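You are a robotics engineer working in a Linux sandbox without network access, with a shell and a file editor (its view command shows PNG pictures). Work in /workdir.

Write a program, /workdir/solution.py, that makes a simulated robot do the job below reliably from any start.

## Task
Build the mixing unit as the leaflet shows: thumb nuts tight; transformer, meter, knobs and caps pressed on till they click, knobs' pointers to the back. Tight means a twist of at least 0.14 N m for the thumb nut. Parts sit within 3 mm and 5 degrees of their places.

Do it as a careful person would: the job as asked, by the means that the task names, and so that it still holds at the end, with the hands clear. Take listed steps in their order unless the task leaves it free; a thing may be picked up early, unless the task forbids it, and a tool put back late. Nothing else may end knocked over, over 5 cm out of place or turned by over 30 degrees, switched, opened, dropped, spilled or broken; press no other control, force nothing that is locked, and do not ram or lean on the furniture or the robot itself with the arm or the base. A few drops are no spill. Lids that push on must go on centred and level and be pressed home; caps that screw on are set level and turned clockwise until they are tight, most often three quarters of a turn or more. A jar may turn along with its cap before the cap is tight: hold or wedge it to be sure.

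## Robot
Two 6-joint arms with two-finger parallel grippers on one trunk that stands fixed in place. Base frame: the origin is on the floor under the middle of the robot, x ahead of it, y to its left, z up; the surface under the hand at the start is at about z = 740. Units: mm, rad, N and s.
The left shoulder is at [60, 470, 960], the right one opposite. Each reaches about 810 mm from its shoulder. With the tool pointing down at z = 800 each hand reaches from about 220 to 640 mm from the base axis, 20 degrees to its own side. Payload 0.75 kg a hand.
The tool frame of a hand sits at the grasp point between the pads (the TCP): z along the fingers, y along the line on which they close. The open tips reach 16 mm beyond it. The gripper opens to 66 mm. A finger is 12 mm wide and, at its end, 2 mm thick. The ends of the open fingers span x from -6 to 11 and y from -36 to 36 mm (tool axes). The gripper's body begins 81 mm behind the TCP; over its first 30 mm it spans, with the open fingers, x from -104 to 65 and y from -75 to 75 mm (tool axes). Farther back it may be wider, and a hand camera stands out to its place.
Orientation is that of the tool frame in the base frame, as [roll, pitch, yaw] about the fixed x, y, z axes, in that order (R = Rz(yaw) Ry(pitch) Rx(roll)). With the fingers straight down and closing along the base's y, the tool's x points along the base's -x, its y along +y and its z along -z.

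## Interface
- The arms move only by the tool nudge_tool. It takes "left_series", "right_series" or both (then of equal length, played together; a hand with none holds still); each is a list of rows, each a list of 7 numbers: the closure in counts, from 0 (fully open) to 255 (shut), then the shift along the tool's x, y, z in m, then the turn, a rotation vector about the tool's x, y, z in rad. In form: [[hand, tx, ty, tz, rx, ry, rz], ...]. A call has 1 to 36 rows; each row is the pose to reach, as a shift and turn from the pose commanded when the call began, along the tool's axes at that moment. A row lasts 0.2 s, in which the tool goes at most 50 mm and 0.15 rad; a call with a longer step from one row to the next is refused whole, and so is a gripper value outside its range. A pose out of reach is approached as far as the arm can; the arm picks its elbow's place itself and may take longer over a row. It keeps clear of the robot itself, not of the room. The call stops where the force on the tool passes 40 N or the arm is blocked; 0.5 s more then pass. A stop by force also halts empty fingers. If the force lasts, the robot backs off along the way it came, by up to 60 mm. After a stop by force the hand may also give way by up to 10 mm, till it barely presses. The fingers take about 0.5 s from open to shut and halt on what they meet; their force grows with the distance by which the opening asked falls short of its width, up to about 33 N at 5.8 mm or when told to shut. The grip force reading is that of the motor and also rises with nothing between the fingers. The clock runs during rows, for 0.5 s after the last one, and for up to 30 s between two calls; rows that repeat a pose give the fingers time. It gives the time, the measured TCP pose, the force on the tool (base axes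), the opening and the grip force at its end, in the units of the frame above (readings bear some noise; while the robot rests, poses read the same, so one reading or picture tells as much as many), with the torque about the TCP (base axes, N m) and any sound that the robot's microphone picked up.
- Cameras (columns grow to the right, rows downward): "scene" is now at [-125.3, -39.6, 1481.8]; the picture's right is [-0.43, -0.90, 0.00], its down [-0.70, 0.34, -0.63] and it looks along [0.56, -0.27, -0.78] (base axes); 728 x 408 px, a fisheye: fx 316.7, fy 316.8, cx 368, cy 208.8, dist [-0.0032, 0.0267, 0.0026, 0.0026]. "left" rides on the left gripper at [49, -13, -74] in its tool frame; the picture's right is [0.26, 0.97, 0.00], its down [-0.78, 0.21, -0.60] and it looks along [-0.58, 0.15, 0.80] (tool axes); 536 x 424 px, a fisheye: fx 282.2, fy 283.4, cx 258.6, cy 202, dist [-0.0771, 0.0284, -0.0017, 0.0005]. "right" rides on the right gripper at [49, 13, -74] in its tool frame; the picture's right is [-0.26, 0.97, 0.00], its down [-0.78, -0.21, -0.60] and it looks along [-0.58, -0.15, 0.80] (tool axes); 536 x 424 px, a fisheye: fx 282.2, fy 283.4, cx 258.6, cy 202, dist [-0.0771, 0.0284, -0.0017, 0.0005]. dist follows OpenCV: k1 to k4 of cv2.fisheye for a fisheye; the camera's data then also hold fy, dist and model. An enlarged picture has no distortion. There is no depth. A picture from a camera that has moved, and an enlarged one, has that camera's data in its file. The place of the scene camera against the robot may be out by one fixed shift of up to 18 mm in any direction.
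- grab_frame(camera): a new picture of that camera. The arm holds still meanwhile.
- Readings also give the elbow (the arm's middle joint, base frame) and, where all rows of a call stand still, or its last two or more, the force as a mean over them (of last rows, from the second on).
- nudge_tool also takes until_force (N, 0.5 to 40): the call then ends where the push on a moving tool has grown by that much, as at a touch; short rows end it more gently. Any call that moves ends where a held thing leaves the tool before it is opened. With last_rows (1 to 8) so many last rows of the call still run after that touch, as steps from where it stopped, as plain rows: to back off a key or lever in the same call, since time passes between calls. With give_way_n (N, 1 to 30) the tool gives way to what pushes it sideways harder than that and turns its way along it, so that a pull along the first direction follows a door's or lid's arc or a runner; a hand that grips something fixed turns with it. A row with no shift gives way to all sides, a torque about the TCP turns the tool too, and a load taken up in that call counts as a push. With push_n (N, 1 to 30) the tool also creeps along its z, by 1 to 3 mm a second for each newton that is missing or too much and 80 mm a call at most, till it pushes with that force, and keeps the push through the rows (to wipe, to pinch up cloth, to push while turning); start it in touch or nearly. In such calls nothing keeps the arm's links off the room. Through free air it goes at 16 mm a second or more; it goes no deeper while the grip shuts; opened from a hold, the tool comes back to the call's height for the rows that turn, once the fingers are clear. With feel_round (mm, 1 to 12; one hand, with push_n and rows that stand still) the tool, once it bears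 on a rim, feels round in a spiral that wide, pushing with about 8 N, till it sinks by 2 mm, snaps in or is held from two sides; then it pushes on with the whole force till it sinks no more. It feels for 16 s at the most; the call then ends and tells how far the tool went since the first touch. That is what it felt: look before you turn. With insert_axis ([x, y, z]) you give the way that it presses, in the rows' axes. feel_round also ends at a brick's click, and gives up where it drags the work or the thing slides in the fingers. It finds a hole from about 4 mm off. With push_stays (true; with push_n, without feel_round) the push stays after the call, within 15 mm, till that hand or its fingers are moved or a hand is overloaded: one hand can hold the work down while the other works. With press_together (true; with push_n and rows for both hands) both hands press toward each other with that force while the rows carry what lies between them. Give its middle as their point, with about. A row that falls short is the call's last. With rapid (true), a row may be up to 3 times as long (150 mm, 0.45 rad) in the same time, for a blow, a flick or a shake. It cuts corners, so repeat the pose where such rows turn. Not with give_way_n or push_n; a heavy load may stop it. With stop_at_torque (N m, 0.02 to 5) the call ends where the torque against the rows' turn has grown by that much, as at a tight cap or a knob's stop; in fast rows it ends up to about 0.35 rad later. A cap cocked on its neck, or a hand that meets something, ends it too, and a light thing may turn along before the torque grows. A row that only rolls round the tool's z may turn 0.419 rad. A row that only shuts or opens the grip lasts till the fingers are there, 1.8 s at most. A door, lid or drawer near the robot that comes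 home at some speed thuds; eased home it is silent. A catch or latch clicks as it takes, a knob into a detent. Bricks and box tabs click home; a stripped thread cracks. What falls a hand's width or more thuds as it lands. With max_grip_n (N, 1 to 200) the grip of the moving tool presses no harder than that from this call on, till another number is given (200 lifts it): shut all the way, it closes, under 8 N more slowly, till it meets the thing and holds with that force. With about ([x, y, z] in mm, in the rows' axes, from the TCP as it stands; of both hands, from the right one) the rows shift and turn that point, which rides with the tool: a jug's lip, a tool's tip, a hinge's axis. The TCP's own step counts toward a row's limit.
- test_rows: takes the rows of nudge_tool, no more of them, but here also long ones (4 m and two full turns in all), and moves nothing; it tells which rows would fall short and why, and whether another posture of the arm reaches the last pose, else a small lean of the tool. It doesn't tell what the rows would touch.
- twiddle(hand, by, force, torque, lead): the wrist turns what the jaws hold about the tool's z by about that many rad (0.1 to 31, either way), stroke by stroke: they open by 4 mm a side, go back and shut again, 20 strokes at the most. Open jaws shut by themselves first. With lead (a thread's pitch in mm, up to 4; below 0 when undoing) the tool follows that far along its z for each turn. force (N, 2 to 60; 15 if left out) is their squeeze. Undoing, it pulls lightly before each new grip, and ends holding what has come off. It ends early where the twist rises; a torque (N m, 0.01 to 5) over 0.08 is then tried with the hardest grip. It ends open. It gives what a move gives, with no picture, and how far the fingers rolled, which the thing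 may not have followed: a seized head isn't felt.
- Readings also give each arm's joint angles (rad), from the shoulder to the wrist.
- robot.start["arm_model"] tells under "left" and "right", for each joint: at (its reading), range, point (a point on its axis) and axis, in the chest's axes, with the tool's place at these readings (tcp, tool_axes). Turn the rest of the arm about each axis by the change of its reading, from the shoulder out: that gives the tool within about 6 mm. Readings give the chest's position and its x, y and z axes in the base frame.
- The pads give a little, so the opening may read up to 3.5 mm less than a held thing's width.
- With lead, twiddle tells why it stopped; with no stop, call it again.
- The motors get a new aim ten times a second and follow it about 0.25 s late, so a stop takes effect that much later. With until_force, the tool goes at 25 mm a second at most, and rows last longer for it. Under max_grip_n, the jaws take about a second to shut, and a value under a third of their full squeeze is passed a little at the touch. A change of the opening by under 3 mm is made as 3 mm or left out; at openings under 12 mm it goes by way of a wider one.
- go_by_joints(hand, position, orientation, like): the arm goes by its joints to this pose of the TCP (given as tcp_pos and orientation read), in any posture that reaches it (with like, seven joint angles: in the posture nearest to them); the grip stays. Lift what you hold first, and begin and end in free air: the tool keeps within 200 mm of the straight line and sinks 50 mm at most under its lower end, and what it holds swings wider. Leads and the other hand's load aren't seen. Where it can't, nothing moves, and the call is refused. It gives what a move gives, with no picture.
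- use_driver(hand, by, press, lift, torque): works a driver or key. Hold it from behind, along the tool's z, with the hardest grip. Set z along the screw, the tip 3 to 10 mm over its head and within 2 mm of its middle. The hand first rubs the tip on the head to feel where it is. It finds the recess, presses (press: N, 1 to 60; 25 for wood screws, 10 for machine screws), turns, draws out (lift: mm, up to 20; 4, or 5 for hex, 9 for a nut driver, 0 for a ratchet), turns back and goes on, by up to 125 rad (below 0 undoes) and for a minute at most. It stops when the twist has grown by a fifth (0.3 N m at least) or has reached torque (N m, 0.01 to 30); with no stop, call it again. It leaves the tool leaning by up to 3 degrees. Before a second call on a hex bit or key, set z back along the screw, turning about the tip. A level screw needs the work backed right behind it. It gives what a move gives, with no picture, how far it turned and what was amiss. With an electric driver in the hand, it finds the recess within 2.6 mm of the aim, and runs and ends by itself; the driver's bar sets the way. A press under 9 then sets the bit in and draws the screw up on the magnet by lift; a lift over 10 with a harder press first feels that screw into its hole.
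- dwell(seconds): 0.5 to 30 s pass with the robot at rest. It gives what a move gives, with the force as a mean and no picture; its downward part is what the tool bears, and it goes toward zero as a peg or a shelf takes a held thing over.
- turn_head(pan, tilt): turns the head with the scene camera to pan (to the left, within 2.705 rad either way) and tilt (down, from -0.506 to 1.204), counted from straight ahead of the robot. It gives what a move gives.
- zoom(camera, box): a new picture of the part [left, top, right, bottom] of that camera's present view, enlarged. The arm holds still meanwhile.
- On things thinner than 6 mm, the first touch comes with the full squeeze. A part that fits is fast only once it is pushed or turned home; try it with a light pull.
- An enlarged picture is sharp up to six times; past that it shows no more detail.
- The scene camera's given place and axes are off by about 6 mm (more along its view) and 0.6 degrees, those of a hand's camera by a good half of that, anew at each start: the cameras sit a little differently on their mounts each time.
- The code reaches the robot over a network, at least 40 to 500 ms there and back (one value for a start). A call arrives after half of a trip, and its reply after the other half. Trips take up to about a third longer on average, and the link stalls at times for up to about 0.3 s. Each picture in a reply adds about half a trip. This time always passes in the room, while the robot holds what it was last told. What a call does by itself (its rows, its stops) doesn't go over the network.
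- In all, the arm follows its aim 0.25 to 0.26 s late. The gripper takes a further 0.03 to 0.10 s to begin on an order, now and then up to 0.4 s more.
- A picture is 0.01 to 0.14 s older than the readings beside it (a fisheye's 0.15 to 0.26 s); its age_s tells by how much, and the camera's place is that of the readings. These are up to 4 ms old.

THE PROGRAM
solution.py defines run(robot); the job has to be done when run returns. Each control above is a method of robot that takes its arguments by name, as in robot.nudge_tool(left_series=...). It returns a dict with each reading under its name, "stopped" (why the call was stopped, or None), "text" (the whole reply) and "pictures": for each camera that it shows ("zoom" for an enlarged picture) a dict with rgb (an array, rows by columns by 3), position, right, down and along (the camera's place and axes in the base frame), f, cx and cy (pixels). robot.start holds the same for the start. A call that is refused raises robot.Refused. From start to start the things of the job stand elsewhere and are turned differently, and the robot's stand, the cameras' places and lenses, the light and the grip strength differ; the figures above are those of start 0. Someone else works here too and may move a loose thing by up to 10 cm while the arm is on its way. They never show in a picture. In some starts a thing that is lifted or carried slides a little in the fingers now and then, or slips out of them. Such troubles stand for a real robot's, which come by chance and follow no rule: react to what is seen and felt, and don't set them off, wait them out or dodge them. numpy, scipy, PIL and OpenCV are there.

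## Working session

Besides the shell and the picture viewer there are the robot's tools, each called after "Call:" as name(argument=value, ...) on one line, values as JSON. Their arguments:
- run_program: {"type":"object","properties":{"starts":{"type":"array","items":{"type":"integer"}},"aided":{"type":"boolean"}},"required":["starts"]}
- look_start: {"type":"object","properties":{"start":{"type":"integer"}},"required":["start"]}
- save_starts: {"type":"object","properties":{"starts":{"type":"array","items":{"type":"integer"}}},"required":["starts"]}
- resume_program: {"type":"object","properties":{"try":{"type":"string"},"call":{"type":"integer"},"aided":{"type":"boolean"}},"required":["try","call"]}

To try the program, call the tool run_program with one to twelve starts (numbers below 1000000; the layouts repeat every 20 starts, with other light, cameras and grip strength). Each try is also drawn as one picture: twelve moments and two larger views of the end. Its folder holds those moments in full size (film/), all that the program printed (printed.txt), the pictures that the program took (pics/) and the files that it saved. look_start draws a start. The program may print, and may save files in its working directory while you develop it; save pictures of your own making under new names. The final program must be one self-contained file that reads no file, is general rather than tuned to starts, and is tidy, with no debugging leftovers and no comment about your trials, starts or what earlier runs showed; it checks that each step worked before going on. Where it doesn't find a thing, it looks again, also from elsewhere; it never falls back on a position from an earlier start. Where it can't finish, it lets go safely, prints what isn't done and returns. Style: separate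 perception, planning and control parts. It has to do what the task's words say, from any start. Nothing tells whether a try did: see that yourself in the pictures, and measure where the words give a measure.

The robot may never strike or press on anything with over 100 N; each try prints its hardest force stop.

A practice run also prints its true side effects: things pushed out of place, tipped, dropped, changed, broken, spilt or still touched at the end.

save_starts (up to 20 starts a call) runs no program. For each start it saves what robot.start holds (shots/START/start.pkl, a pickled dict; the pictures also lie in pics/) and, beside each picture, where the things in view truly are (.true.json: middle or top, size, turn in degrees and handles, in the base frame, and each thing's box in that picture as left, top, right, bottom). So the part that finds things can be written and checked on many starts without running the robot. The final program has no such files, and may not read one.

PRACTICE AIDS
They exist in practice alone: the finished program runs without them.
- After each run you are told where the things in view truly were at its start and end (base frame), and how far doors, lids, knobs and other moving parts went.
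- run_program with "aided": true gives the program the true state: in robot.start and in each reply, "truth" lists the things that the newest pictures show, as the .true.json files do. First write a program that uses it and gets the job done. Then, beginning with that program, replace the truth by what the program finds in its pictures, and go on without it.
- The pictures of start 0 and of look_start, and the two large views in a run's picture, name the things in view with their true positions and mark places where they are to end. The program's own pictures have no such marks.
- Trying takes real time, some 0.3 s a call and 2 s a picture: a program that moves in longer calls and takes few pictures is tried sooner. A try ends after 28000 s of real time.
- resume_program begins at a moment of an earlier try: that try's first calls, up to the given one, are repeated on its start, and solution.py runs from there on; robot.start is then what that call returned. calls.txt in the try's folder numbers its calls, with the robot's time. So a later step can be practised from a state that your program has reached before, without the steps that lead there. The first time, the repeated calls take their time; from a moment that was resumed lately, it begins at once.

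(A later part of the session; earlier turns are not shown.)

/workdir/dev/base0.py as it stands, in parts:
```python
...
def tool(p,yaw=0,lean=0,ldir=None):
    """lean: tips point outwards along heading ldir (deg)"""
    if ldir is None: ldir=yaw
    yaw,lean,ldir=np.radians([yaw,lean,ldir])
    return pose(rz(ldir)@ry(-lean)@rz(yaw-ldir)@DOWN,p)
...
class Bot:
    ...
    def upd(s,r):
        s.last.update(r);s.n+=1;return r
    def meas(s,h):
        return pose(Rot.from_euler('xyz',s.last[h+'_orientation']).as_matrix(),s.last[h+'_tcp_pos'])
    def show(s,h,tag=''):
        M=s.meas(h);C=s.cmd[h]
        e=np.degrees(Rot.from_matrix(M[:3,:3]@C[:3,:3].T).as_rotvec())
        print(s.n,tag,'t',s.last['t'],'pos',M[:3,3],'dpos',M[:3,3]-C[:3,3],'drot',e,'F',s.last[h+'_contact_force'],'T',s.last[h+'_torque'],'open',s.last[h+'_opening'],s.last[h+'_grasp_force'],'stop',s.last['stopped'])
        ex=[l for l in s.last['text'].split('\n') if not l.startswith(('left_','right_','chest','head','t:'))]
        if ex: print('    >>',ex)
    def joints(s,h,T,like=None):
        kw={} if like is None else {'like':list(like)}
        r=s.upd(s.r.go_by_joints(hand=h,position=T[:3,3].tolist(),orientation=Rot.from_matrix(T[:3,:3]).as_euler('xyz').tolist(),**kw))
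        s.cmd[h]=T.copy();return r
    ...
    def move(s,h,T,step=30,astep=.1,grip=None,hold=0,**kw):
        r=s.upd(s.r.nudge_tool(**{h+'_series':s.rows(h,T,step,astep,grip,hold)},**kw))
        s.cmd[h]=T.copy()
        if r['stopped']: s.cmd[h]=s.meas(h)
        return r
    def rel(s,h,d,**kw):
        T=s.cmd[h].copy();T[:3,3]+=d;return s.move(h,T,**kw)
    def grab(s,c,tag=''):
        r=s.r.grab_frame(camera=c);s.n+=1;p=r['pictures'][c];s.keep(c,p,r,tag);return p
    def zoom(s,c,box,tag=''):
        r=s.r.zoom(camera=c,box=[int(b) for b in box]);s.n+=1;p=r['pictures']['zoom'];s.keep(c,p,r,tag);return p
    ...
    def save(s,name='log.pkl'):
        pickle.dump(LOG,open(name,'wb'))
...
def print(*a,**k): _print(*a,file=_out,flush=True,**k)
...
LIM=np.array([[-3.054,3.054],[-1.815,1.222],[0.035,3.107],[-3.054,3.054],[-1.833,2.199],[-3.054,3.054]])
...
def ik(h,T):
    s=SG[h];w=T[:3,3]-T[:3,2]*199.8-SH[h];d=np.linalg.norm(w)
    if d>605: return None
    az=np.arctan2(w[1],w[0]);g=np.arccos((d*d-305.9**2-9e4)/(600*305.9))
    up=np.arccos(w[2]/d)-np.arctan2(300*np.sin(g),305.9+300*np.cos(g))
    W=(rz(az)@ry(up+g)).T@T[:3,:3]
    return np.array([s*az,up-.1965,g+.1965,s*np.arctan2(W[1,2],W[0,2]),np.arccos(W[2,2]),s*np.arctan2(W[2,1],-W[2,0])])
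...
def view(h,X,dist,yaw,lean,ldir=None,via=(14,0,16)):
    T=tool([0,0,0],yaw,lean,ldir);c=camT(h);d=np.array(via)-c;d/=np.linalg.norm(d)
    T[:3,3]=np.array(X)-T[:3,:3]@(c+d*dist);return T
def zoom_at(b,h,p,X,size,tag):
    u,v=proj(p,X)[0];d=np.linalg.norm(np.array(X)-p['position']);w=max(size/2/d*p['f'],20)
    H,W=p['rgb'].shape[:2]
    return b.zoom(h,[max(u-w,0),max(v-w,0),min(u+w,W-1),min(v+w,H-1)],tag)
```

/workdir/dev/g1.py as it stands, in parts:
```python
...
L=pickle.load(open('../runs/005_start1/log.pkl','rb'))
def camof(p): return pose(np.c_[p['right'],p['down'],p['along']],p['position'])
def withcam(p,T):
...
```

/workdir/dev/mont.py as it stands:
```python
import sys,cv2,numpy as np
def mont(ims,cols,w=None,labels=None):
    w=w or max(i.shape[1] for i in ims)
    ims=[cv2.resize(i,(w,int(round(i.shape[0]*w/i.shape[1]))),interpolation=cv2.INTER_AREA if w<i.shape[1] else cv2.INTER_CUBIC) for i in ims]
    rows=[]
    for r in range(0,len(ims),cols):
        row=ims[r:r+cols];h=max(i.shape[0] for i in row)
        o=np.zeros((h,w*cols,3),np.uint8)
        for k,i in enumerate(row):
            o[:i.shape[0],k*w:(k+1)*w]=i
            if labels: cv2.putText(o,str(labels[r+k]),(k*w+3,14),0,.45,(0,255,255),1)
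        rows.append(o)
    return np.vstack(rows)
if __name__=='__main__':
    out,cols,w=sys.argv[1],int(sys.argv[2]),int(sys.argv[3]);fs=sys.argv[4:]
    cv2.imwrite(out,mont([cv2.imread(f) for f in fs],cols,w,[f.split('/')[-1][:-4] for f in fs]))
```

View /tmp/r2.png

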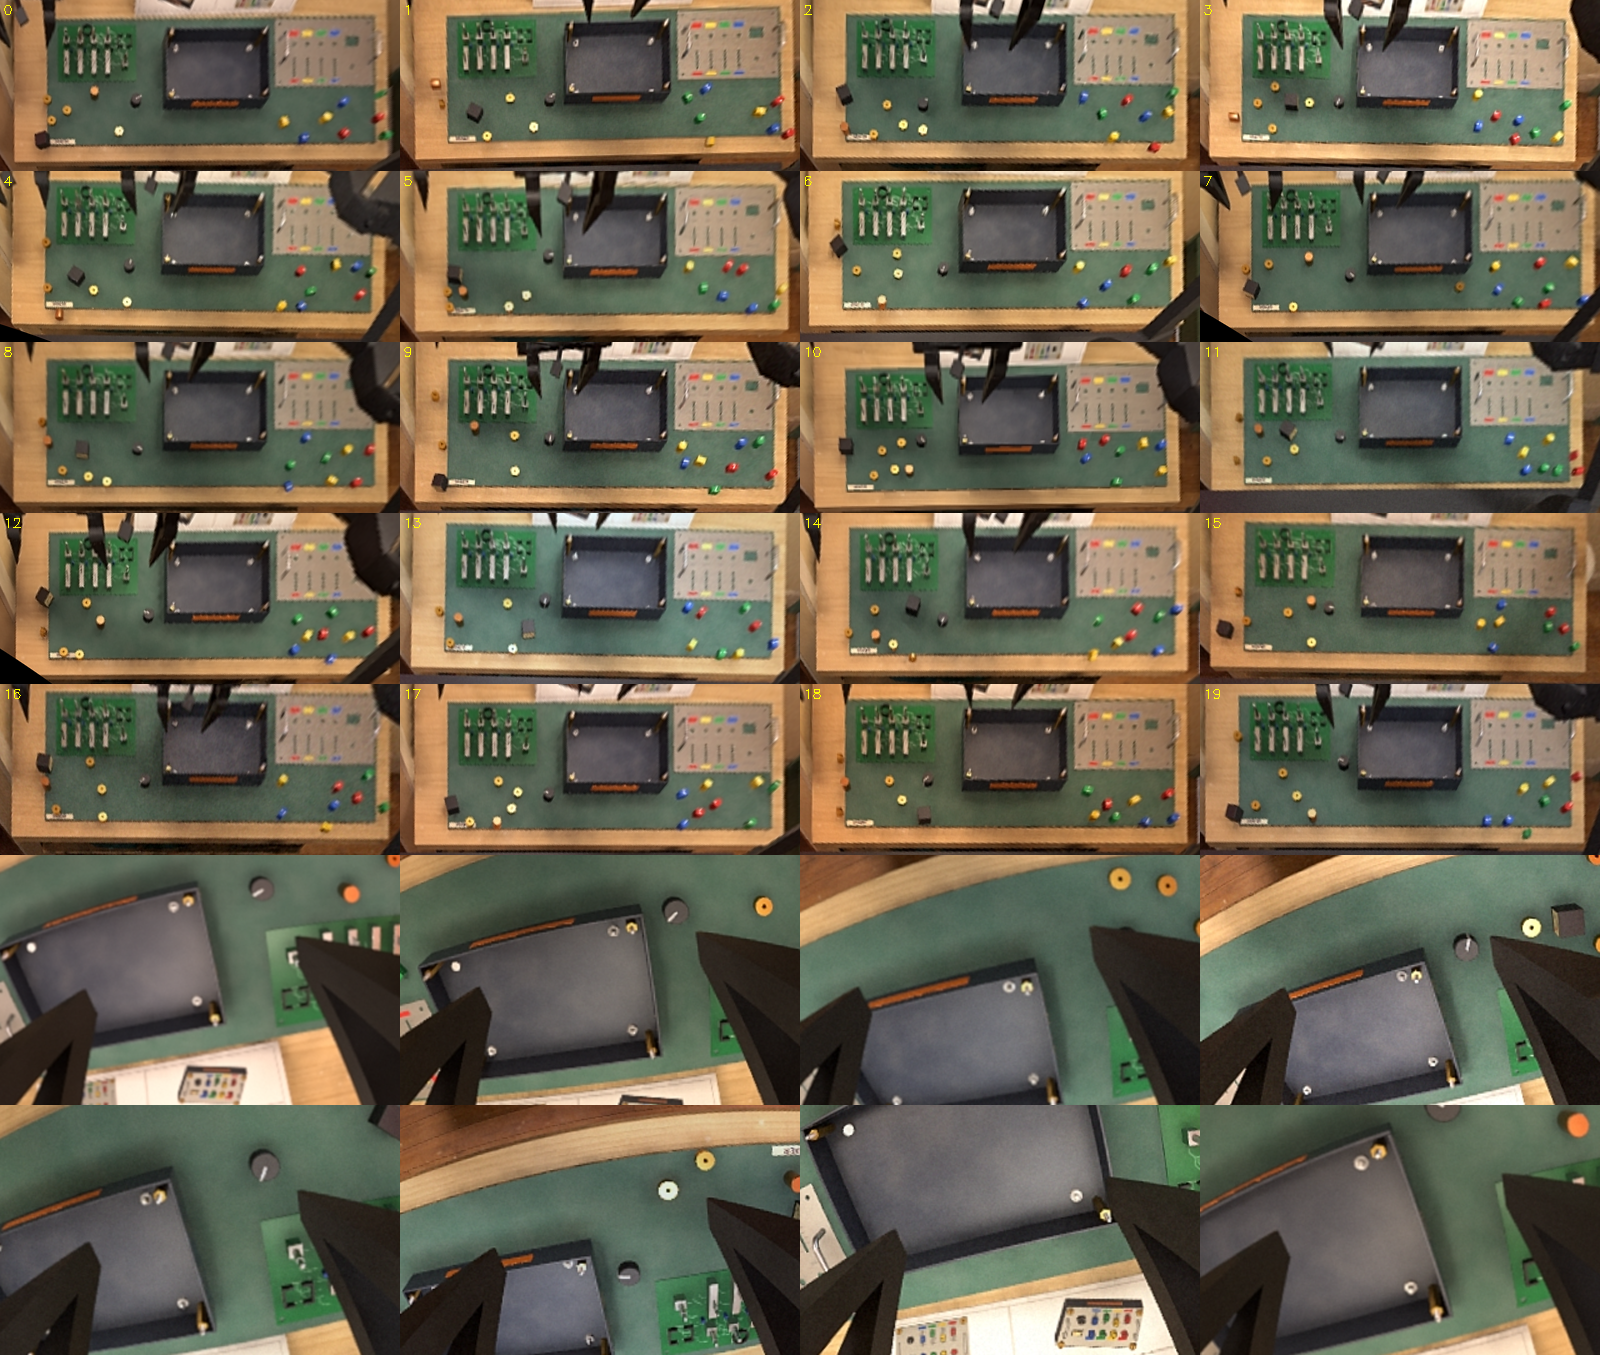

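```bash
mkdir -p /workdir/src && cd /workdir/src && cat > a_geometry.py <<'EOF'
import cv2
import numpy as np
from scipy.spatial.transform import Rotation

# =====================================================================================
# Geometry. Lengths are in mm, angles in rad, poses are 4 x 4 matrices.
# =====================================================================================

EX, EY, EZ = np.eye(3)
DEG = np.pi / 180


def pose(R=np.eye(3), p=(0, 0, 0)):
    T = np.eye(4)
    T[:3, :3] = R
    T[:3, 3] = p
    return T


def inv(T):
    return pose(T[:3, :3].T, -T[:3, :3].T @ T[:3, 3])


def apply(T, points):
    return np.asarray(points, float) @ T[:3, :3].T + T[:3, 3]


def unit(v):
    v = np.asarray(v, float)
    return v / (np.linalg.norm(v, axis=-1, keepdims=True) + 1e-12)


def norm(v):
    return float(np.linalg.norm(v))


def rot(vector):
    return cv2.Rodrigues(np.asarray(vector, float))[0]


def rotvec(R):
    return Rotation.from_matrix(R[:3, :3]).as_rotvec()


def rx(a):
    return rot(EX * a)


def ry(a):
    return rot(EY * a)


def rz(a):
    return rot(EZ * a)


def wrap(a, period=2 * np.pi):
    return (a + period / 2) % period - period / 2


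def heading(v):
    return float(np.arctan2(v[1], v[0]))


def angle_between(a, b):
    return float(np.arccos(np.clip(unit(a) @ unit(b), -1, 1)))


def turn_onto(a, b):
    """The least rotation that takes direction a to direction b."""
    return rot(unit(np.cross(a, b)) * angle_between(a, b))


def shifted(T, d):
    return pose(T[:3, :3], T[:3, 3] + d)


def turned(T, R, about):
    return pose(R @ T[:3, :3], R @ (T[:3, 3] - about) + about)


def flat_pose(x, y, z, yaw=0.0):
    return pose(rz(yaw), (x, y, z))


def blend(A, B, share):
    R = rot(rotvec(B[:3, :3] @ A[:3, :3].T) * share) @ A[:3, :3]
    return pose(R, A[:3, 3] + (B[:3, 3] - A[:3, 3]) * share)


def gap(A, B):
    """Distance and angle between two poses."""
    return norm(A[:3, 3] - B[:3, 3]), norm(rotvec(A[:3, :3] @ B[:3, :3].T))


EOF
cat > c_vision.py <<'EOF'
# =====================================================================================
# Perception: pictures, and fitting the edges of a known shape to them
# =====================================================================================


class Picture:
    """One picture, with its lens and the pose of its camera in the frame of the work in hand."""

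    def __init__(self, data, camera):
        self.rgb = np.asarray(data["rgb"])
        self.size = np.array(self.rgb.shape[1::-1])
        self.f = np.array([data["f"], data.get("fy", data["f"])], float)
        self.centre = np.array([data["cx"], data["cy"]], float) - PIXEL_ORIGIN
        self.dist = np.asarray(data["dist"], float) if data.get("model") == "fisheye" else None
        self.camera = camera
        self.blockers = []
        self.tone = cv2.GaussianBlur(np.sqrt(self.rgb.astype(np.float32) + 6) * 16, (0, 0), 0.9)
        gx, gy = (cv2.Sobel(self.tone, cv2.CV_32F, i, 1 - i, scale=1 / 8) for i in (1, 0))
        self.tensor = np.dstack([(gx * gx).sum(2), 2 * (gx * gy).sum(2), (gy * gy).sum(2)])
        self.grain = max(0.8, float(np.sqrt(np.median(self.tensor[::4, ::4, 0]))))

    def _bend(self, theta):
        t2 = theta * theta
        k = self.dist
        return 1 + t2 * (k[0] + t2 * (k[1] + t2 * (k[2] + t2 * k[3])))

    def project(self, points):
        P = (np.asarray(points, float) - self.camera[:3, 3]) @ self.camera[:3, :3]
        if self.dist is None:
            return self.centre + self.f * P[..., :2] / np.maximum(P[..., 2:], 1e-3)
        r = np.linalg.norm(P[..., :2], axis=-1, keepdims=True) + 1e-9
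        theta = np.minimum(np.arctan2(r, P[..., 2:]), 1.6)
        return self.centre + self.f * P[..., :2] / r * theta * self._bend(theta)

    def rays(self, pixels):
        a = (np.asarray(pixels, float) - self.centre) / self.f
        if self.dist is None:
            d = unit(np.concatenate([a, np.ones_like(a[..., :1])], -1))
        else:
            bent = np.linalg.norm(a, axis=-1, keepdims=True) + 1e-9
            theta = bent
            for _ in range(10):
                theta = bent / self._bend(theta)
            d = np.concatenate([a / bent * np.sin(theta), np.cos(theta)], -1)
        return d @ self.camera[:3, :3].T

    def on_level(self, pixels, z):
        d = self.rays(pixels)
        return self.camera[:3, 3] + d * (z - self.camera[2, 3]) / d[..., 2:]

    def inside(self, pixels, margin=3):
        ok = ((pixels > margin) & (pixels < self.size - 1 - margin)).all(-1)
        if self.dist is not None:
            ok &= np.linalg.norm((pixels - self.centre) / self.f, axis=-1) < FISHEYE_FIELD
        return ok

    def sample(self, pixels, image=None):
        image = self.tone if image is None else image
        flat = np.asarray(pixels, np.float32).reshape(-1, 2)
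        width = 1024
        padded = np.zeros((-(-len(flat) // width) * width, 2), np.float32)
        padded[:len(flat)] = flat
        if not len(flat):
            return np.zeros((*np.shape(pixels)[:-1], 3), np.float32)
        out = cv2.remap(image, padded.reshape(-1, width, 2), None, cv2.INTER_LINEAR,
                        borderMode=cv2.BORDER_REPLICATE)
        return out.reshape(-1, 3)[:len(flat)].reshape(*np.shape(pixels)[:-1], 3).astype(np.float32)

    def sees(self, points):
        """Which points are in the frame and not behind one of the picture's blockers."""
        ok = self.inside(self.project(points))
        for shape, T, margin in self.blockers:
            back = inv(T)
            ok[ok] = ~shape.hides(apply(back, points[ok]), apply(back, self.camera[:3, 3]), margin)
        return ok


class Shape:
    """A rigid thing made of boxes, upright cylinders and convex blocks, with the edges that it shows."""

    def __init__(self, step):
        self.step = step
        self.rows = np.zeros((0, 11))
        self.boxes = np.zeros((0, 6))
        self.cylinders = np.zeros((0, 5))
        self.blocks = []

    def _add(self, points, tangents, facing=(0, 0, 0), radius=0.0, weight=1.0):
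        rows = np.zeros((len(points), 11))
        rows[:, :3], rows[:, 3:6], rows[:, 6:9], rows[:, 9], rows[:, 10] = points, tangents, facing, radius, weight
        self.rows = np.vstack([self.rows, rows])

    def line(self, a, b, **more):
        a, b = np.asarray(a, float), np.asarray(b, float)
        n = max(2, int(norm(b - a) / self.step + 0.537))
        self._add(a + (b - a) * ((np.arange(n) + 0.5) / n)[:, None], unit(b - a), **more)

    def loop(self, corners, **more):
        for a, b in zip(corners, np.roll(corners, -1, 0)):
            self.line(a, b, **more)

    def rectangle(self, x, y, z, dx, dy, **more):
        self.loop([(x + i * dx / 2, y + j * dy / 2, z) for i, j in ((1, 1), (-1, 1), (-1, -1), (1, -1))], **more)

    def circle(self, x, y, z, diameter, **more):
        n = max(10, int(np.pi * diameter / self.step + 0.537))
        a = np.arange(n) * 2 * np.pi / n
        out = np.c_[np.cos(a), np.sin(a), 0 * a]
        self._add((x, y, z) + out * diameter / 2, np.cross(EZ, out), **more)

    def box(self, x, y, z0, z1, dx, dy, edges="tsb", **more):
        """edges: t for those of the top, s for the upright ones, b for those of the bottom."""
        self.boxes = np.vstack([self.boxes, [x, y, (z0 + z1) / 2, dx / 2, dy / 2, (z1 - z0) / 2]])
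        for z in [z1] * ("t" in edges) + [z0] * ("b" in edges):
            self.rectangle(x, y, z, dx, dy, **more)
        for i, j in ((1, 1), (-1, 1), (-1, -1), (1, -1)) * ("s" in edges):
            self.line((x + i * dx / 2, y + j * dy / 2, z0), (x + i * dx / 2, y + j * dy / 2, z1), **more)

    def cylinder(self, x, y, z0, z1, diameter, edges="tsb", **more):
        self.cylinders = np.vstack([self.cylinders, [x, y, z0, z1, diameter / 2]])
        for z in [z1] * ("t" in edges) + [z0] * ("b" in edges):
            self.circle(x, y, z, diameter, **more)
        for side in (1, -1) * ("s" in edges):
            self.line((x, y, z0), (x, y, z1), radius=side * diameter / 2, **more)

    def block(self, corners):
        self.blocks.append(ConvexHull(corners).equations)

    def hides(self, points, eye, margin=-0.2):
        """Which of the lines from the points to the eye pass through the shape, grown by the margin."""
        d = eye - points
        d = np.where(np.abs(d) < 1e-6, 1e-6, d)
        hidden = np.zeros(len(points), bool)
        if len(self.boxes):
            offset = (self.boxes[:, :3] - points[:, None]) / d[:, None]
            half = np.abs((self.boxes[:, 3:] + margin) / d[:, None])
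            hidden |= (np.maximum((offset - half).max(2), 0) < np.minimum((offset + half).min(2), 1)).any(1)
        if len(self.cylinders):
            c = self.cylinders
            offset = c[:, :2] - points[:, None, :2]
            dd = (d[:, :2] ** 2).sum(1)[:, None]
            mid = (offset * d[:, None, :2]).sum(2) / dd
            half2 = mid ** 2 - ((offset ** 2).sum(2) - (c[:, 4] + margin) ** 2) / dd
            half = np.sqrt(np.maximum(half2, 0))
            za, zb = ((z - points[:, 2:]) / d[:, 2:] for z in (c[:, 2] - margin, c[:, 3] + margin))
            enter = np.maximum(np.maximum(mid - half, np.minimum(za, zb)), 0)
            hidden |= (enter < np.minimum(np.minimum(mid + half, np.maximum(za, zb)), 1)).any(1)
        for faces in self.blocks:
            rate = d @ faces[:, :3].T
            t = (margin - points @ faces[:, :3].T - faces[:, 3]) / np.where(np.abs(rate) < 1e-9, 1e-9, rate)
            enter, leave = np.where(rate < 0, t, 0).max(1), np.where(rate >= 0, t, 1).min(1)
            hidden |= np.maximum(enter, 0) < np.minimum(leave, 1)
        return hidden

    def edge_points(self, eye):
        """All edge points, with the outlines of cylinders placed as seen from the eye."""
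        points, radius = self.rows[:, :3], self.rows[:, 9:10]
        to_eye = (eye - points) * (1, 1, 0)
        c = np.clip(np.abs(radius) / (np.linalg.norm(to_eye, axis=1, keepdims=True) + 1e-9), 0, 1)
        u = unit(to_eye)
        return points + np.abs(radius) * c * u + radius * np.sqrt(1 - c * c) * np.cross(EZ, u)


class Outline:
    """The edge points of a shape that one picture should show when the shape is at a pose."""

    def __init__(self, shape, T, picture, most=700):
        eye = apply(inv(T), picture.camera[:3, 3])
        points = shape.edge_points(eye)
        facing = shape.rows[:, 6:9]
        ok = ~facing.any(1) | ((unit(eye - points) * facing).sum(1) > 0.1)
        ok[ok] = picture.sees(apply(T, points[ok]))
        index = np.flatnonzero(ok)
        if len(index) > 2 * most:
            index = index[np.linspace(0, len(index) - 1, 2 * most).astype(int)]
        self.index = index[~shape.hides(points[index], eye)]
        self.points = points[self.index]
        self.weights = shape.rows[self.index, 10]
        self.picture = picture
        self.pixels = picture.project(apply(T, self.points))
        ahead = picture.project(apply(T, self.points + 0.1 * shape.rows[self.index, 3:6]))
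        self.along = unit(ahead - self.pixels)
        self.normals = self.along[:, ::-1] * (1, -1)

    def find_edges(self, reach, keep=3):
        """Looks across the outline for edges: their offsets in pixels and how sure each is, 0 to 1."""
        s = np.arange(-reach - 2, reach + 3, dtype=float)
        across = self.pixels[:, None] + s[:, None] * self.normals[:, None]
        profile = sum(self.picture.sample(across + k * self.along[:, None]) for k in (-2, 0, 2)) / 3
        slope = np.linalg.norm(profile[:, 2:] - profile[:, :-2], axis=2) / 2
        left, mid, right = slope[:, :-2], slope[:, 1:-1], slope[:, 2:]
        peak = (mid > left) & (mid >= right) & (mid > 0.3 * slope.max(1, keepdims=True, initial=0))
        strength = np.where(peak, mid, 0)
        offset = s[2:-2] + np.clip((left - right) / (2 * (left - 2 * mid + right) - 1e-6), -0.5, 0.5)
        best = np.argsort(-strength, 1)[:, :keep]
        self.offsets = np.take_along_axis(offset, best, 1)
        level = np.take_along_axis(strength, best, 1) / self.picture.grain
        self.sureness = np.clip((level - 1.5) / 3, 0, 1)

    def misfit(self, T, scale):
        """Distance from each point to the edge that suits it best, and its robust weight."""
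        moved = ((self.picture.project(apply(T, self.points)) - self.pixels) * self.normals).sum(1)
        errors = self.offsets - moved[:, None]
        merit = self.sureness * np.maximum(0, 1 - (errors / scale) ** 2) ** 2
        pick = (np.arange(len(moved)), merit.argmax(1))
        return errors[pick], merit[pick]

    def jacobian(self, T, pivot):
        P = apply(T, self.points)
        here = self.picture.project(P)
        G = np.stack([((self.picture.project(P + 0.01 * e) - here) * self.normals).sum(1) * 100
                      for e in np.eye(3)], 1)
        return np.c_[G, np.cross(P - pivot, G)]

    def shift_scores(self, shifts):
        """How well the outline lies on edges of its own direction when slid about in the picture."""
        n = self.normals
        weights = np.c_[n[:, 0] ** 2, n[:, 0] * n[:, 1], n[:, 1] ** 2].astype(np.float32)
        tensor = self.picture.sample(self.pixels[None] + shifts[:, None], self.picture.tensor)
        across = (tensor * weights).sum(2)
        excess = np.sqrt(np.maximum(2.5 * across - 1.5 * (tensor[..., 0] + tensor[..., 2]), 0))
        return np.minimum(excess / (5 * self.picture.grain), 1) @ self.weights / max(self.weights.sum(), 1)


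class Fit:
    """A fitted pose, the share of its outline that lies on edges, and its standard errors."""

    def __init__(self, T, score, count, covariance):
        self.T, self.score, self.count, self.covariance = T, score, count, covariance
        self.sigma = np.sqrt(np.diag(covariance))


def fit_edges(shape, T, pictures, sigma, reaches=(12, 7, 4, 3), pivot=None, prior=None, most=700):
    """Moves the shape till its edges lie on those of the pictures.

    sigma holds the standard errors of the prior pose: three shifts, then three turns about the pivot.
    """
    prior = T if prior is None else prior
    pivot = prior[:3, 3] if pivot is None else pivot
    anchor = apply(inv(prior), pivot)
    stiffness = np.diag(1 / np.asarray(sigma, float) ** 2)
    H = stiffness
    for reach in reaches:
        outlines = [o for o in (Outline(shape, T, p, most) for p in pictures) if len(o.index)]
        if not outlines:
            return Fit(T, 0.0, 0, np.linalg.inv(stiffness))
        for o in outlines:
            o.find_edges(reach)
        for scale in np.maximum(np.array([1.3, 1.0, 0.8, 0.6]) * reach, 1.6):
            pivot = apply(T, anchor)
            H = stiffness.copy()
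            b = -stiffness @ np.r_[pivot - apply(prior, anchor), rotvec(T @ inv(prior))]
            for o in outlines:
                errors, merit = o.misfit(T, scale)
                J = o.jacobian(T, pivot)
                w = merit * o.weights / (0.6 * scale) ** 2
                H += J.T @ (J * w[:, None])
                b += J.T @ (w * errors)
            step = np.linalg.solve(H, b)
            T = shifted(turned(T, rot(step[3:]), pivot), step[:3])
    merit = np.concatenate([o.misfit(T, 3.0)[1] for o in outlines])
    weights = np.concatenate([o.weights for o in outlines])
    return Fit(T, float(merit @ weights / weights.sum()), len(merit), np.linalg.inv(H))


def slide_to_edges(shape, T, picture, reach, keep=3, most=150):
    """Poses near T, turned about the camera, at which the outline lies best on edges."""
    outline = Outline(shape, T, picture, most)
    if len(outline.index) < 10:
        return [T]
    stride = max(1.5, reach / 22)
    steps = np.arange(-reach, reach + 0.1, stride)
    shifts = np.stack(np.meshgrid(steps, steps), -1).reshape(-1, 2)
    scores = cv2.GaussianBlur(outline.shift_scores(shifts).reshape(len(steps), -1), (0, 0), 0.8)
    peaks = np.flatnonzero(scores == cv2.dilate(scores, np.ones((5, 5))))
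    middle = outline.pixels.mean(0)
    return [turned(T, turn_onto(picture.rays(middle), picture.rays(middle + shifts[i])), picture.camera[:3, 3])
            for i in peaks[np.argsort(-scores.ravel()[peaks])][:keep]]


EOF
cd ../dev; cat > lib.py <<'EOF'
import pickle,sys,os,time,json
from scipy.spatial import ConvexHull
PIXEL_ORIGIN=0.0; FISHEYE_FIELD=1.0
for _f in ['a_geometry','c_vision']:
    exec(compile(open(f'/workdir/src/{_f}.py').read(),_f,'exec'))
np.set_printoptions(precision=2,suppress=True,linewidth=170)
from mont import mont
def camof(p):
    R=np.c_[p['right'],p['down'],p['along']];u,_,v=np.linalg.svd(R);return pose(u@v,p['position'])
def overlay(p,items,scale=1,box=None):
    im=cv2.resize(np.ascontiguousarray(p.rgb[...,::-1]),None,fx=scale,fy=scale,interpolation=cv2.INTER_CUBIC)
    for k,(shape,T) in enumerate(items):
        o=Outline(shape,T,p,3000)
        for u in (o.pixels+.5)*scale-.5: cv2.circle(im,(int(u[0]*16),int(u[1]*16)),10,[(255,0,255),(0,255,255),(255,255,0)][k%3],-1,cv2.LINE_AA,4)
    return im
def paramfit(build,par,free,obs,iters=6,reach=(6,4,3,3,3,3)):
    """obs: list of [T,[pictures]] ; joint fit of the shape's numbers and the poses"""
    par=dict(par)
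    for it in range(iters):
        S=build(par);Ss=[build({**par,k:par[k]+1e-3}) for k in free];n=len(free)
        H=np.eye(n+6*len(obs))*1e-3;b=np.zeros(len(H));sc=[]
        for i,(T,pics) in enumerate(obs):
            for p in pics:
                o=Outline(S,T,p,3000)
                if not len(o.index): continue
                o.find_edges(reach[it]);e,w=o.misfit(T,max(1.6,reach[it]*.7));eye=apply(inv(T),p.camera[:3,3]);sc.append(w.mean())
                Jp=np.stack([((p.project(apply(T,s.edge_points(eye)[o.index]))-o.pixels)*o.normals).sum(1)*1e3 if len(s.rows)==len(S.rows) else 0*e for s in Ss],1)
                J=np.c_[Jp,o.jacobian(T,T[:3,3])];ix=np.r_[:n,n+6*i:n+6*i+6]
                H[np.ix_(ix,ix)]+=J.T@(J*w[:,None]);b[ix]+=J.T@(w*e)
        H[:n,:n]+=np.eye(n)*.5
        d=np.linalg.solve(H,b)
        for k,v in zip(free,d): par[k]+=v
        for i,ob in enumerate(obs):
            s=d[n+6*i:n+6*i+6];ob[0]=shifted(turned(ob[0],rot(s[3:]),ob[0][:3,3]),s[:3])
    sg=np.sqrt(np.diag(np.linalg.inv(H)))[:n]*.5
    print(' '.join(f'{k}={par[k]:.2f}({s:.2f})' for k,s in zip(free,sg)));print('scores',np.array(sc))
    return par
def locate(S,T,pics,reach=30):
    sg=[8,8,8,.06,.06,.06]
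    fits=[fit_edges(S,t,pics[:1],sg,pivot=pics[0].camera[:3,3],prior=T) for t in slide_to_edges(S,T,pics[0],reach)]
    f=max(fits,key=lambda f:f.score)
    return fit_edges(S,f.T,pics,sg,(6,4,3),pivot=pics[0].camera[:3,3],prior=T)
EOF
cat > g3.py <<'EOF'
from lib import *
L=pickle.load(open('../runs/005_start1/log.pkl','rb'))
P=lambda i:Picture(L[i]['pic'],camof(L[i]['pic']))
def panel(q):
    s=Shape(2.5);z=2.5
    s.box(0,0,0,z,180,260,'t')
    for i in(1,-1):
        for j in(1,-1): s.circle(i*q['hx'],j*q['hy'],z,q['hd'],facing=EZ)
    for k in range(4):
        y=q['y0']-k*q['dy']
        s.circle(q['gx'],y,z,q['gd'],facing=EZ);s.rectangle(q['sx'],y,z,q['sl'],q['sw'],facing=EZ)
        s.rectangle(q['ax'],y+q['oy'],z,q['al'],q['aw'],facing=EZ);s.rectangle(q['bx'],y+q['oy'],z,q['bl'],q['aw'],facing=EZ)
    s.circle(q['mx'],q['my'],z,q['gd'],facing=EZ);s.rectangle(q['wx'],q['wy'],z,q['wl'],q['ww'],facing=EZ)
    for j in(1,-1):
        for i in (1,-1): s.cylinder(i*q['lx'],j*q['ly'],z,24,q['ld'],'s')
    return s
pp=dict(hx=77,hy=117,hd=6.5,y0=80,dy=36,gx=22,gd=10.5,sx=-40,sl=52,sw=4.5,ax=51,al=14,aw=28,bx=-76,bl=8,oy=0,mx=-40,my=-74,wx=28,wy=-74,wl=26.5,ww=34.5,lx=32,ly=117,ld=8)
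def board(q):
    s=Shape(2.5);z=q['z']
    s.box(0,0,0,z,150,210,'t')
    for i,j in((1,1),(1,-1),(-1,1)): s.circle(i*q['hx'],j*q['hy'],z,q['hd'],facing=EZ)
    for x,y in[(q['gx'],q['y0']-k*q['dy']) for k in range(4)]+[(q['mx'],q['my'])]:
        s.box(x,y,z,q['pz'],q['pl'],q['pw']);s.cylinder(x,y,q['pz'],q['bz'],q['bd']);s.cylinder(x,y,q['bz'],q['sz'],q['sd'],'s');s.circle(x,y,q['sz']+1,q['td'])
    for k in range(4):
        y=q['y0']-k*q['dy'];s.box(q['fx'],y,z,q['fz'],q['fl'],q['fw']);x=q['t%d'%k]
        s.box(x,y,q['fz'],q['tz'],q['tl'],q['tw'],'ts');s.box(x,y,q['tz'],q['uz'],q['ul'],q['tw'],'ts')
        s.cylinder(q['cx'],y+q['cy'],z,q['cz'],q['cd'])
    s.circle(q['rx'],q['ry'],q['rz'],q['rd']);s.circle(q['rx'],q['ry'],q['rz'],q['ri']);s.cylinder(q['rx'],q['ry'],z,q['rz'],q['rd'],'b')
    for j in(1,-1):
        s.box(q['wx'],q['wy']+j*(q['ww']-q['wt'])/2,z,q['wz'],q['wl'],q['wt'],'')
        for i in(1,-1): s.box(q['wx']+i*(q['wl']-q['wt'])/2,q['wy']+j*(q['ww']+q['wg'])/4,z,q['wz'],q['wt'],(q['ww']-q['wg'])/2,'')
        a,b,t,g=q['wl']/2,q['ww']/2,q['wt'],q['wg']/2
        for zz in(z,q['wz']): s.loop([(q['wx']+u,q['wy']+j*v,zz) for u,v in[(a,g),(a,b),(-a,b),(-a,g),(-a+t,g),(-a+t,b-t),(a-t,b-t),(a-t,g)]])
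    return s
bp=dict(z=1.6,hx=66,hy=97,hd=7.5,gx=22,y0=80,dy=36,mx=-40,my=-74,pz=17.6,pl=15,pw=16,bz=36,bd=8,sz=46,sd=6,td=4,fx=-37,fz=17.6,fl=60,fw=12,t0=-46,t1=-30,t2=-52,t3=-36,tz=38,tl=8,tw=1.6,uz=47,ul=4,cx=2,cy=-16,cz=11,cd=6,rx=59,ry=27,rz=8,rd=29,ri=23,wx=28,wy=-74,wl=31,ww=39,wt=3,wg=10,wz=8)
def case(q):
    s=Shape(2.5);a,b,t,z=q['l']/2,q['w']/2,q['t'],q['z']
    for j in(1,-1):
        s.box(0,j*(b-t/2),0,z,2*a,t,'');s.box(j*(a-t/2),0,0,z,t,2*b,'')
        for i in(1,-1):
            s.line((i*a,j*b,0),(i*a,j*b,z));x,y=i*77,j*117
            s.cylinder(x,y,q['fz'],q['hz'],q['hd'],'ts');s.cylinder(x,y,q['hz'],q['sz'],q['sd'],'s');s.circle(x,y,q['sz']+1,q['td'])
            x,y=i*q['px'],j*q['py'];s.cylinder(x,y,q['fz'],q['pz'],q['pd'],'tb')
            if (i,j)!=(-1,-1): s.cylinder(x,y,q['pz'],q['qz'],q['qd'],'s');s.circle(x,y,q['qz']+1,q['ud'])
    s.rectangle(0,0,z,2*a,2*b);s.rectangle(0,0,z,2*a-2*t,2*b-2*t);s.rectangle(0,0,0,2*a,2*b);s.rectangle(0,0,q['fz'],2*a-2*t,2*b-2*t)
    s.loop([(-a-.3,j*q['ow']/2,k) for j,k in((1,q['o0']),(-1,q['o0']),(-1,q['o1']),(1,q['o1']))],facing=-EX)
    return s
cp=dict(l=180,w=260,t=2.5,z=40,fz=3,hz=40,hd=11,sz=51,sd=5,td=3,px=66,py=97,pz=9,pd=12,qz=14,qd=6,ud=4,ow=130,o0=14,o1=26)
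if __name__=='__main__':
    Ts=np.load('Tscene.npy');ims=[]
    for build,par,T0,groups,si in[(panel,pp,flat_pose(529,-548,748),[(6,7),(8,9)],5),(board,bp,flat_pose(534,57,748),[(16,17),(18,19),(20,21),(22,23)],3),(case,cp,flat_pose(471,-249,748),[(10,11),(12,13),(14,15)],4)]:
        S=build(par);obs=[]
        for g in groups:
            pics=[P(i) for i in g];t0=time.time();f=locate(S,T0,pics);obs.append([f.T,pics[1:]])
            E=T0@inv(f.T);c=pics[0].camera;print(g,round(f.score,2),'cam err',(E@c)[:3,3]-c[:3,3],rotvec(E)/DEG,round(time.time()-t0,2))
        p=Picture(L[si]['pic'],Ts);obs.append([locate(S,T0,[p],10).T,[p]])
        par=paramfit(build,par,[k for k in par if k not in(['z'] if build is board else [])],obs)
        S=build(par);ims+=[overlay(ob[1][0],[(S,ob[0])],1.5) for ob in(obs[0],obs[-1])]
    cv2.imwrite('/tmp/r3.png',mont(ims[2:],2,850))
EOF
python3 g3.py
```

```text
(6, 7) 0.86 cam err [ 1.24 -0.2   1.53] [0.71 1.17 2.88] 0.14
(8, 9) 0.91 cam err [1.24 1.12 0.09] [0.13 0.58 3.18] 0.12
hx=76.90(0.05) hy=116.88(0.05) hd=5.77(0.06) y0=79.92(0.03) dy=35.98(0.01) gx=21.96(0.05) gd=10.07(0.05) sx=-39.98(0.05) sl=51.64(0.10) sw=4.50(0.03) ax=50.38(0.03) al=13.82(0.05) aw=27.90(0.05) bx=-75.71(0.03) bl=8.18(0.04) oy=-0.27(0.03) mx=-39.98(0.08) my=-73.91(0.08) wx=27.91(0.05) wy=-73.88(0.05) wl=26.48(0.09) ww=34.44(0.09) lx=31.80(0.04) ly=116.82(0.04) ld=8.05(0.05)
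scores [0.87 0.92 0.98]
(16, 17) 0.69 cam err [ 1.61 -4.2  -2.81] [-1.17 -0.52  2.78] 0.2
(18, 19) 0.62 cam err [ 2.38 -3.56 -2.12] [-1.64 -0.88  2.68] 0.2
(20, 21) 0.66 cam err [3.18 4.15 1.78] [ 4.81  0.35 -3.11] 0.21
(22, 23) 0.59 cam err [ 2.27  4.72 -1.88] [ 4.77 -0.15 -4.24] 0.21
hx=66.08(0.04) hy=97.06(0.04) hd=7.11(0.05) gx=22.54(0.03) y0=80.20(0.02) dy=36.03(0.01) mx=-39.60(0.03) my=-73.97(0.02) pz=16.65(0.03) pl=15.75(0.04) pw=15.62(0.02) bz=34.86(0.04) bd=8.07(0.02) sz=45.19(0.04) sd=5.62(0.04) td=3.76(0.06) fx=-37.55(0.03) fz=18.62(0.03) fl=59.78(0.04) fw=11.66(0.01) t0=-46.35(0.06) t1=-30.62(0.05) t2=-52.62(0.05) t3=-36.45(0.05) tz=38.08(0.05) tl=9.29(0.06) tw=2.07(0.02) uz=47.78(0.06) ul=4.38(0.08) cx=1.97(0.07) cy=-17.07(0.03) cz=10.66(0.08) cd=4.97(0.06) rx=58.34(0.06) ry=26.16(0.04) rz=8.28(0.06) rd=28.83(0.06) ri=22.13(0.08) wx=28.21(0.04) wy=-74.00(0.02) wl=30.58(0.06) ww=38.62(0.04) wt=2.84(0.03) wg=10.30(0.07) wz=9.03(0.04)
scores [0.68 0.63 0.63 0.57 0.8 ]
(10, 11) 0.58 cam err [ 3.61 -5.13 -0.32] [-0.23  1.15  2.98] 0.15
(12, 13) 0.74 cam err [ 2.45 -2.56 -1.43] [-0.76  0.56  3.07] 0.15
(14, 15) 0.74 cam err [ 3.95 -5.9  -0.6 ] [-1.54  1.21  2.46] 0.15
l=179.20(0.03) w=259.09(0.04) t=2.28(0.01) z=37.84(0.06) fz=1.30(0.07) hz=38.71(0.08) hd=10.30(0.03) sz=50.38(0.09) sd=4.79(0.04) td=2.93(0.05) px=66.00(0.03) py=97.01(0.02) pz=6.59(0.08) pd=11.72(0.04) qz=11.69(0.09) qd=5.96(0.11) ud=5.58(0.07) ow=130.66(0.35) o0=11.45(0.07) o1=25.08(0.11)
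scores [0.58 0.71 0.72 0.67]
```

View /tmp/r3.png

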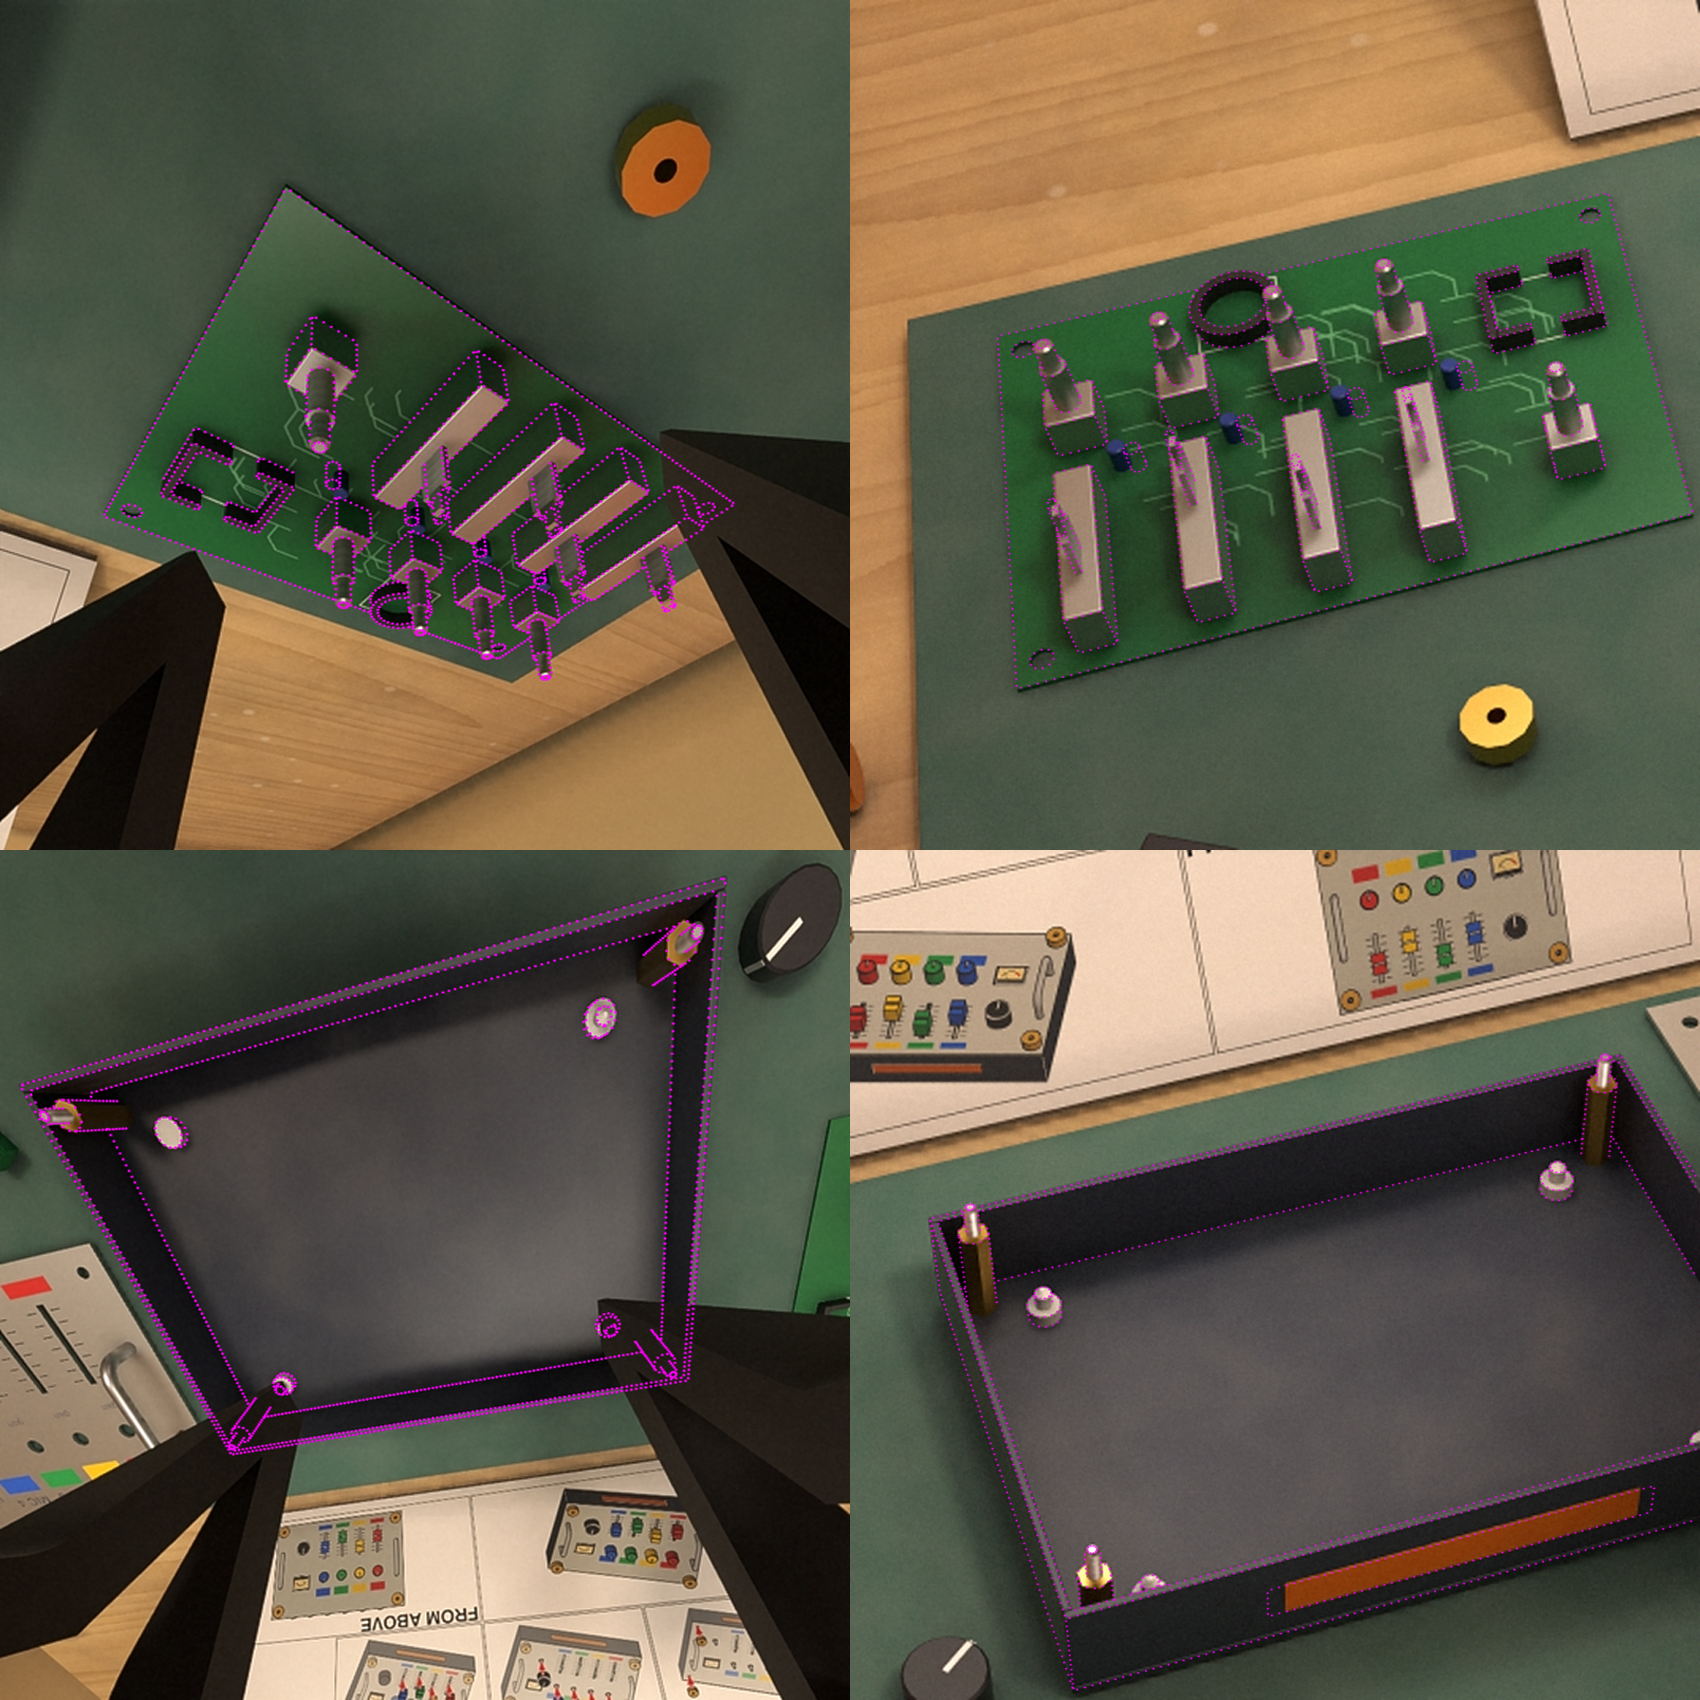

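```bash
cd /workdir/dev && cat > e3.py <<'EOF'
def run(robot):
    b=Bot(robot); t0=time.time(); h='right'
    b.joints('left',tool([260,200,1000],-30))
    b.upd(robot.turn_head(pan=-.3,tilt=.6))
    # gripper from outside
    for yaw,lean,g in[(90,45,0),(90,45,255),(180,0,0),(0,-40,0)]:
        b.joints(h,tool([330,-250,1050],yaw-60 if yaw==180 else yaw,lean,0 if yaw==90 else None)); b.rel(h,[0,0,0],grip=g,hold=5)
        p=b.grab('scene','g'); zoom_at(b,'scene',p,(b.meas(h)@[0,0,-70,1])[:3],300,'gripper')
    b.joints(h,tool([560,-270,930],10,35))
    for g in[0,60,120,180,255]:
        b.rel(h,[0,0,0],grip=g,hold=5); b.show(h,'grip'); p=b.grab(h,'fing'); b.zoom(h,[110,60,400,290],'fing')
    b.rel(h,[0,0,0],grip=0,hold=3)
    T=tool([490,-548,830],0,0); b.move(h,tool([490,-400,900])); b.move(h,T,hold=3)
    def shot(tag):
        b.show(h,tag); b.grab(h,tag)
    shot('s')
    for ax in range(3):
        for d in[2]*6+[-2]*9+[2]*3:
            b.rel(h,np.eye(3)[ax]*d,hold=2); shot('s%d'%ax)
    for k in range(3):
        b.upd(robot.dwell(seconds=2)); shot('dwell')
    rng=np.random.default_rng(0)
    for k in range(45):
        X=[[529,-548,750],[471,-249,750]][k%3==2]
        for _ in range(100):
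            T=view(h,X,rng.uniform(230,300),rng.uniform(-70,80),rng.uniform(0,35),rng.uniform(-180,180))
            q=ik(h,T)
            if q is not None and (q>LIM[:,0]+.1).all() and (q<LIM[:,1]-.1).all() and abs(q[3])<1.2 and T[2,3]>850 and T[0,3]<540: break
        b.move(h,T,hold=3); shot('r%d'%(k%3==2))
    print(time.time()-t0)
    b.save()
EOF
cat base0.py e3.py > ../solution.py
```

```text
(no output)
```

Call:
run_program(starts=[1])

```text
start 1: the program ran to its end; ended at 278 s after 242 calls; force stops 0; side effects: none; picture: runs/006_start1/film.png
truly, at the start (base frame, mm): circuit board middle [534.0, 57.0, 771.0], turned -90.0 degrees; mixing unit panel middle [529.0, -548.0, 766.0], turned -90.0 degrees; copper transformer middle [443.0, 221.0, 751.0], turned 2.0 degrees; level meter middle [358.0, 116.0, 760.0], turned 151.0 degrees; gain knob middle [292.0, -702.0, 748.0], turned -14.0 degrees; fader cap middle [373.0, -670.0, 755.0], turned 38.0 degrees; thumb nut middle [389.0, 204.0, 750.0], turned -175.0 degrees; gain knob middle [273.0, -499.0, 750.0], turned -97.0 degrees; fader cap middle [346.0, -622.0, 755.0], turned -11.0 degrees; thumb nut middle [395.0, 23.0, 754.0], turned 8.0 degrees; gain knob middle [332.0, -469.0, 756.0], turned -132.0 degrees; fader cap middle [387.0, -439.0, 755.0], turned 117.0 degrees; thumb nut middle [296.0, 85.0, 754.0], turned -162.0 degrees; gain knob middle [301.0, -657.0, 756.0], turned 135.0 degrees; fader cap middle [410.0, -487.0, 755.0], turned -146.0 degrees; thumb nut middle [317.0, -38.0, 754.0], turned 67.0 degrees
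truly, at the end (base frame, mm): circuit board middle [534.0, 57.0, 771.0], turned -90.0 degrees; mixing unit panel middle [529.0, -548.0, 766.0], turned -90.0 degrees; copper transformer middle [443.0, 221.0, 751.0], turned 2.0 degrees; level meter middle [358.0, 116.0, 760.0], turned 151.0 degrees; gain knob middle [292.0, -702.0, 748.0], turned -14.0 degrees; fader cap middle [373.0, -670.0, 755.0], turned 38.0 degrees; thumb nut middle [389.0, 204.0, 750.0], turned -175.0 degrees; gain knob middle [273.0, -499.0, 750.0], turned -97.0 degrees; fader cap middle [346.0, -622.0, 755.0], turned -11.0 degrees; thumb nut middle [395.0, 23.0, 754.0], turned 8.0 degrees; gain knob middle [332.0, -469.0, 756.0], turned -132.0 degrees; fader cap middle [387.0, -439.0, 755.0], turned 117.0 degrees; thumb nut middle [296.0, 85.0, 754.0], turned -162.0 degrees; gain knob middle [301.0, -657.0, 756.0], turned 135.0 degrees; fader cap middle [410.0, -487.0, 755.0], turned -146.0 degrees; thumb nut middle [317.0, -38.0, 754.0], turned 67.0 degrees
```

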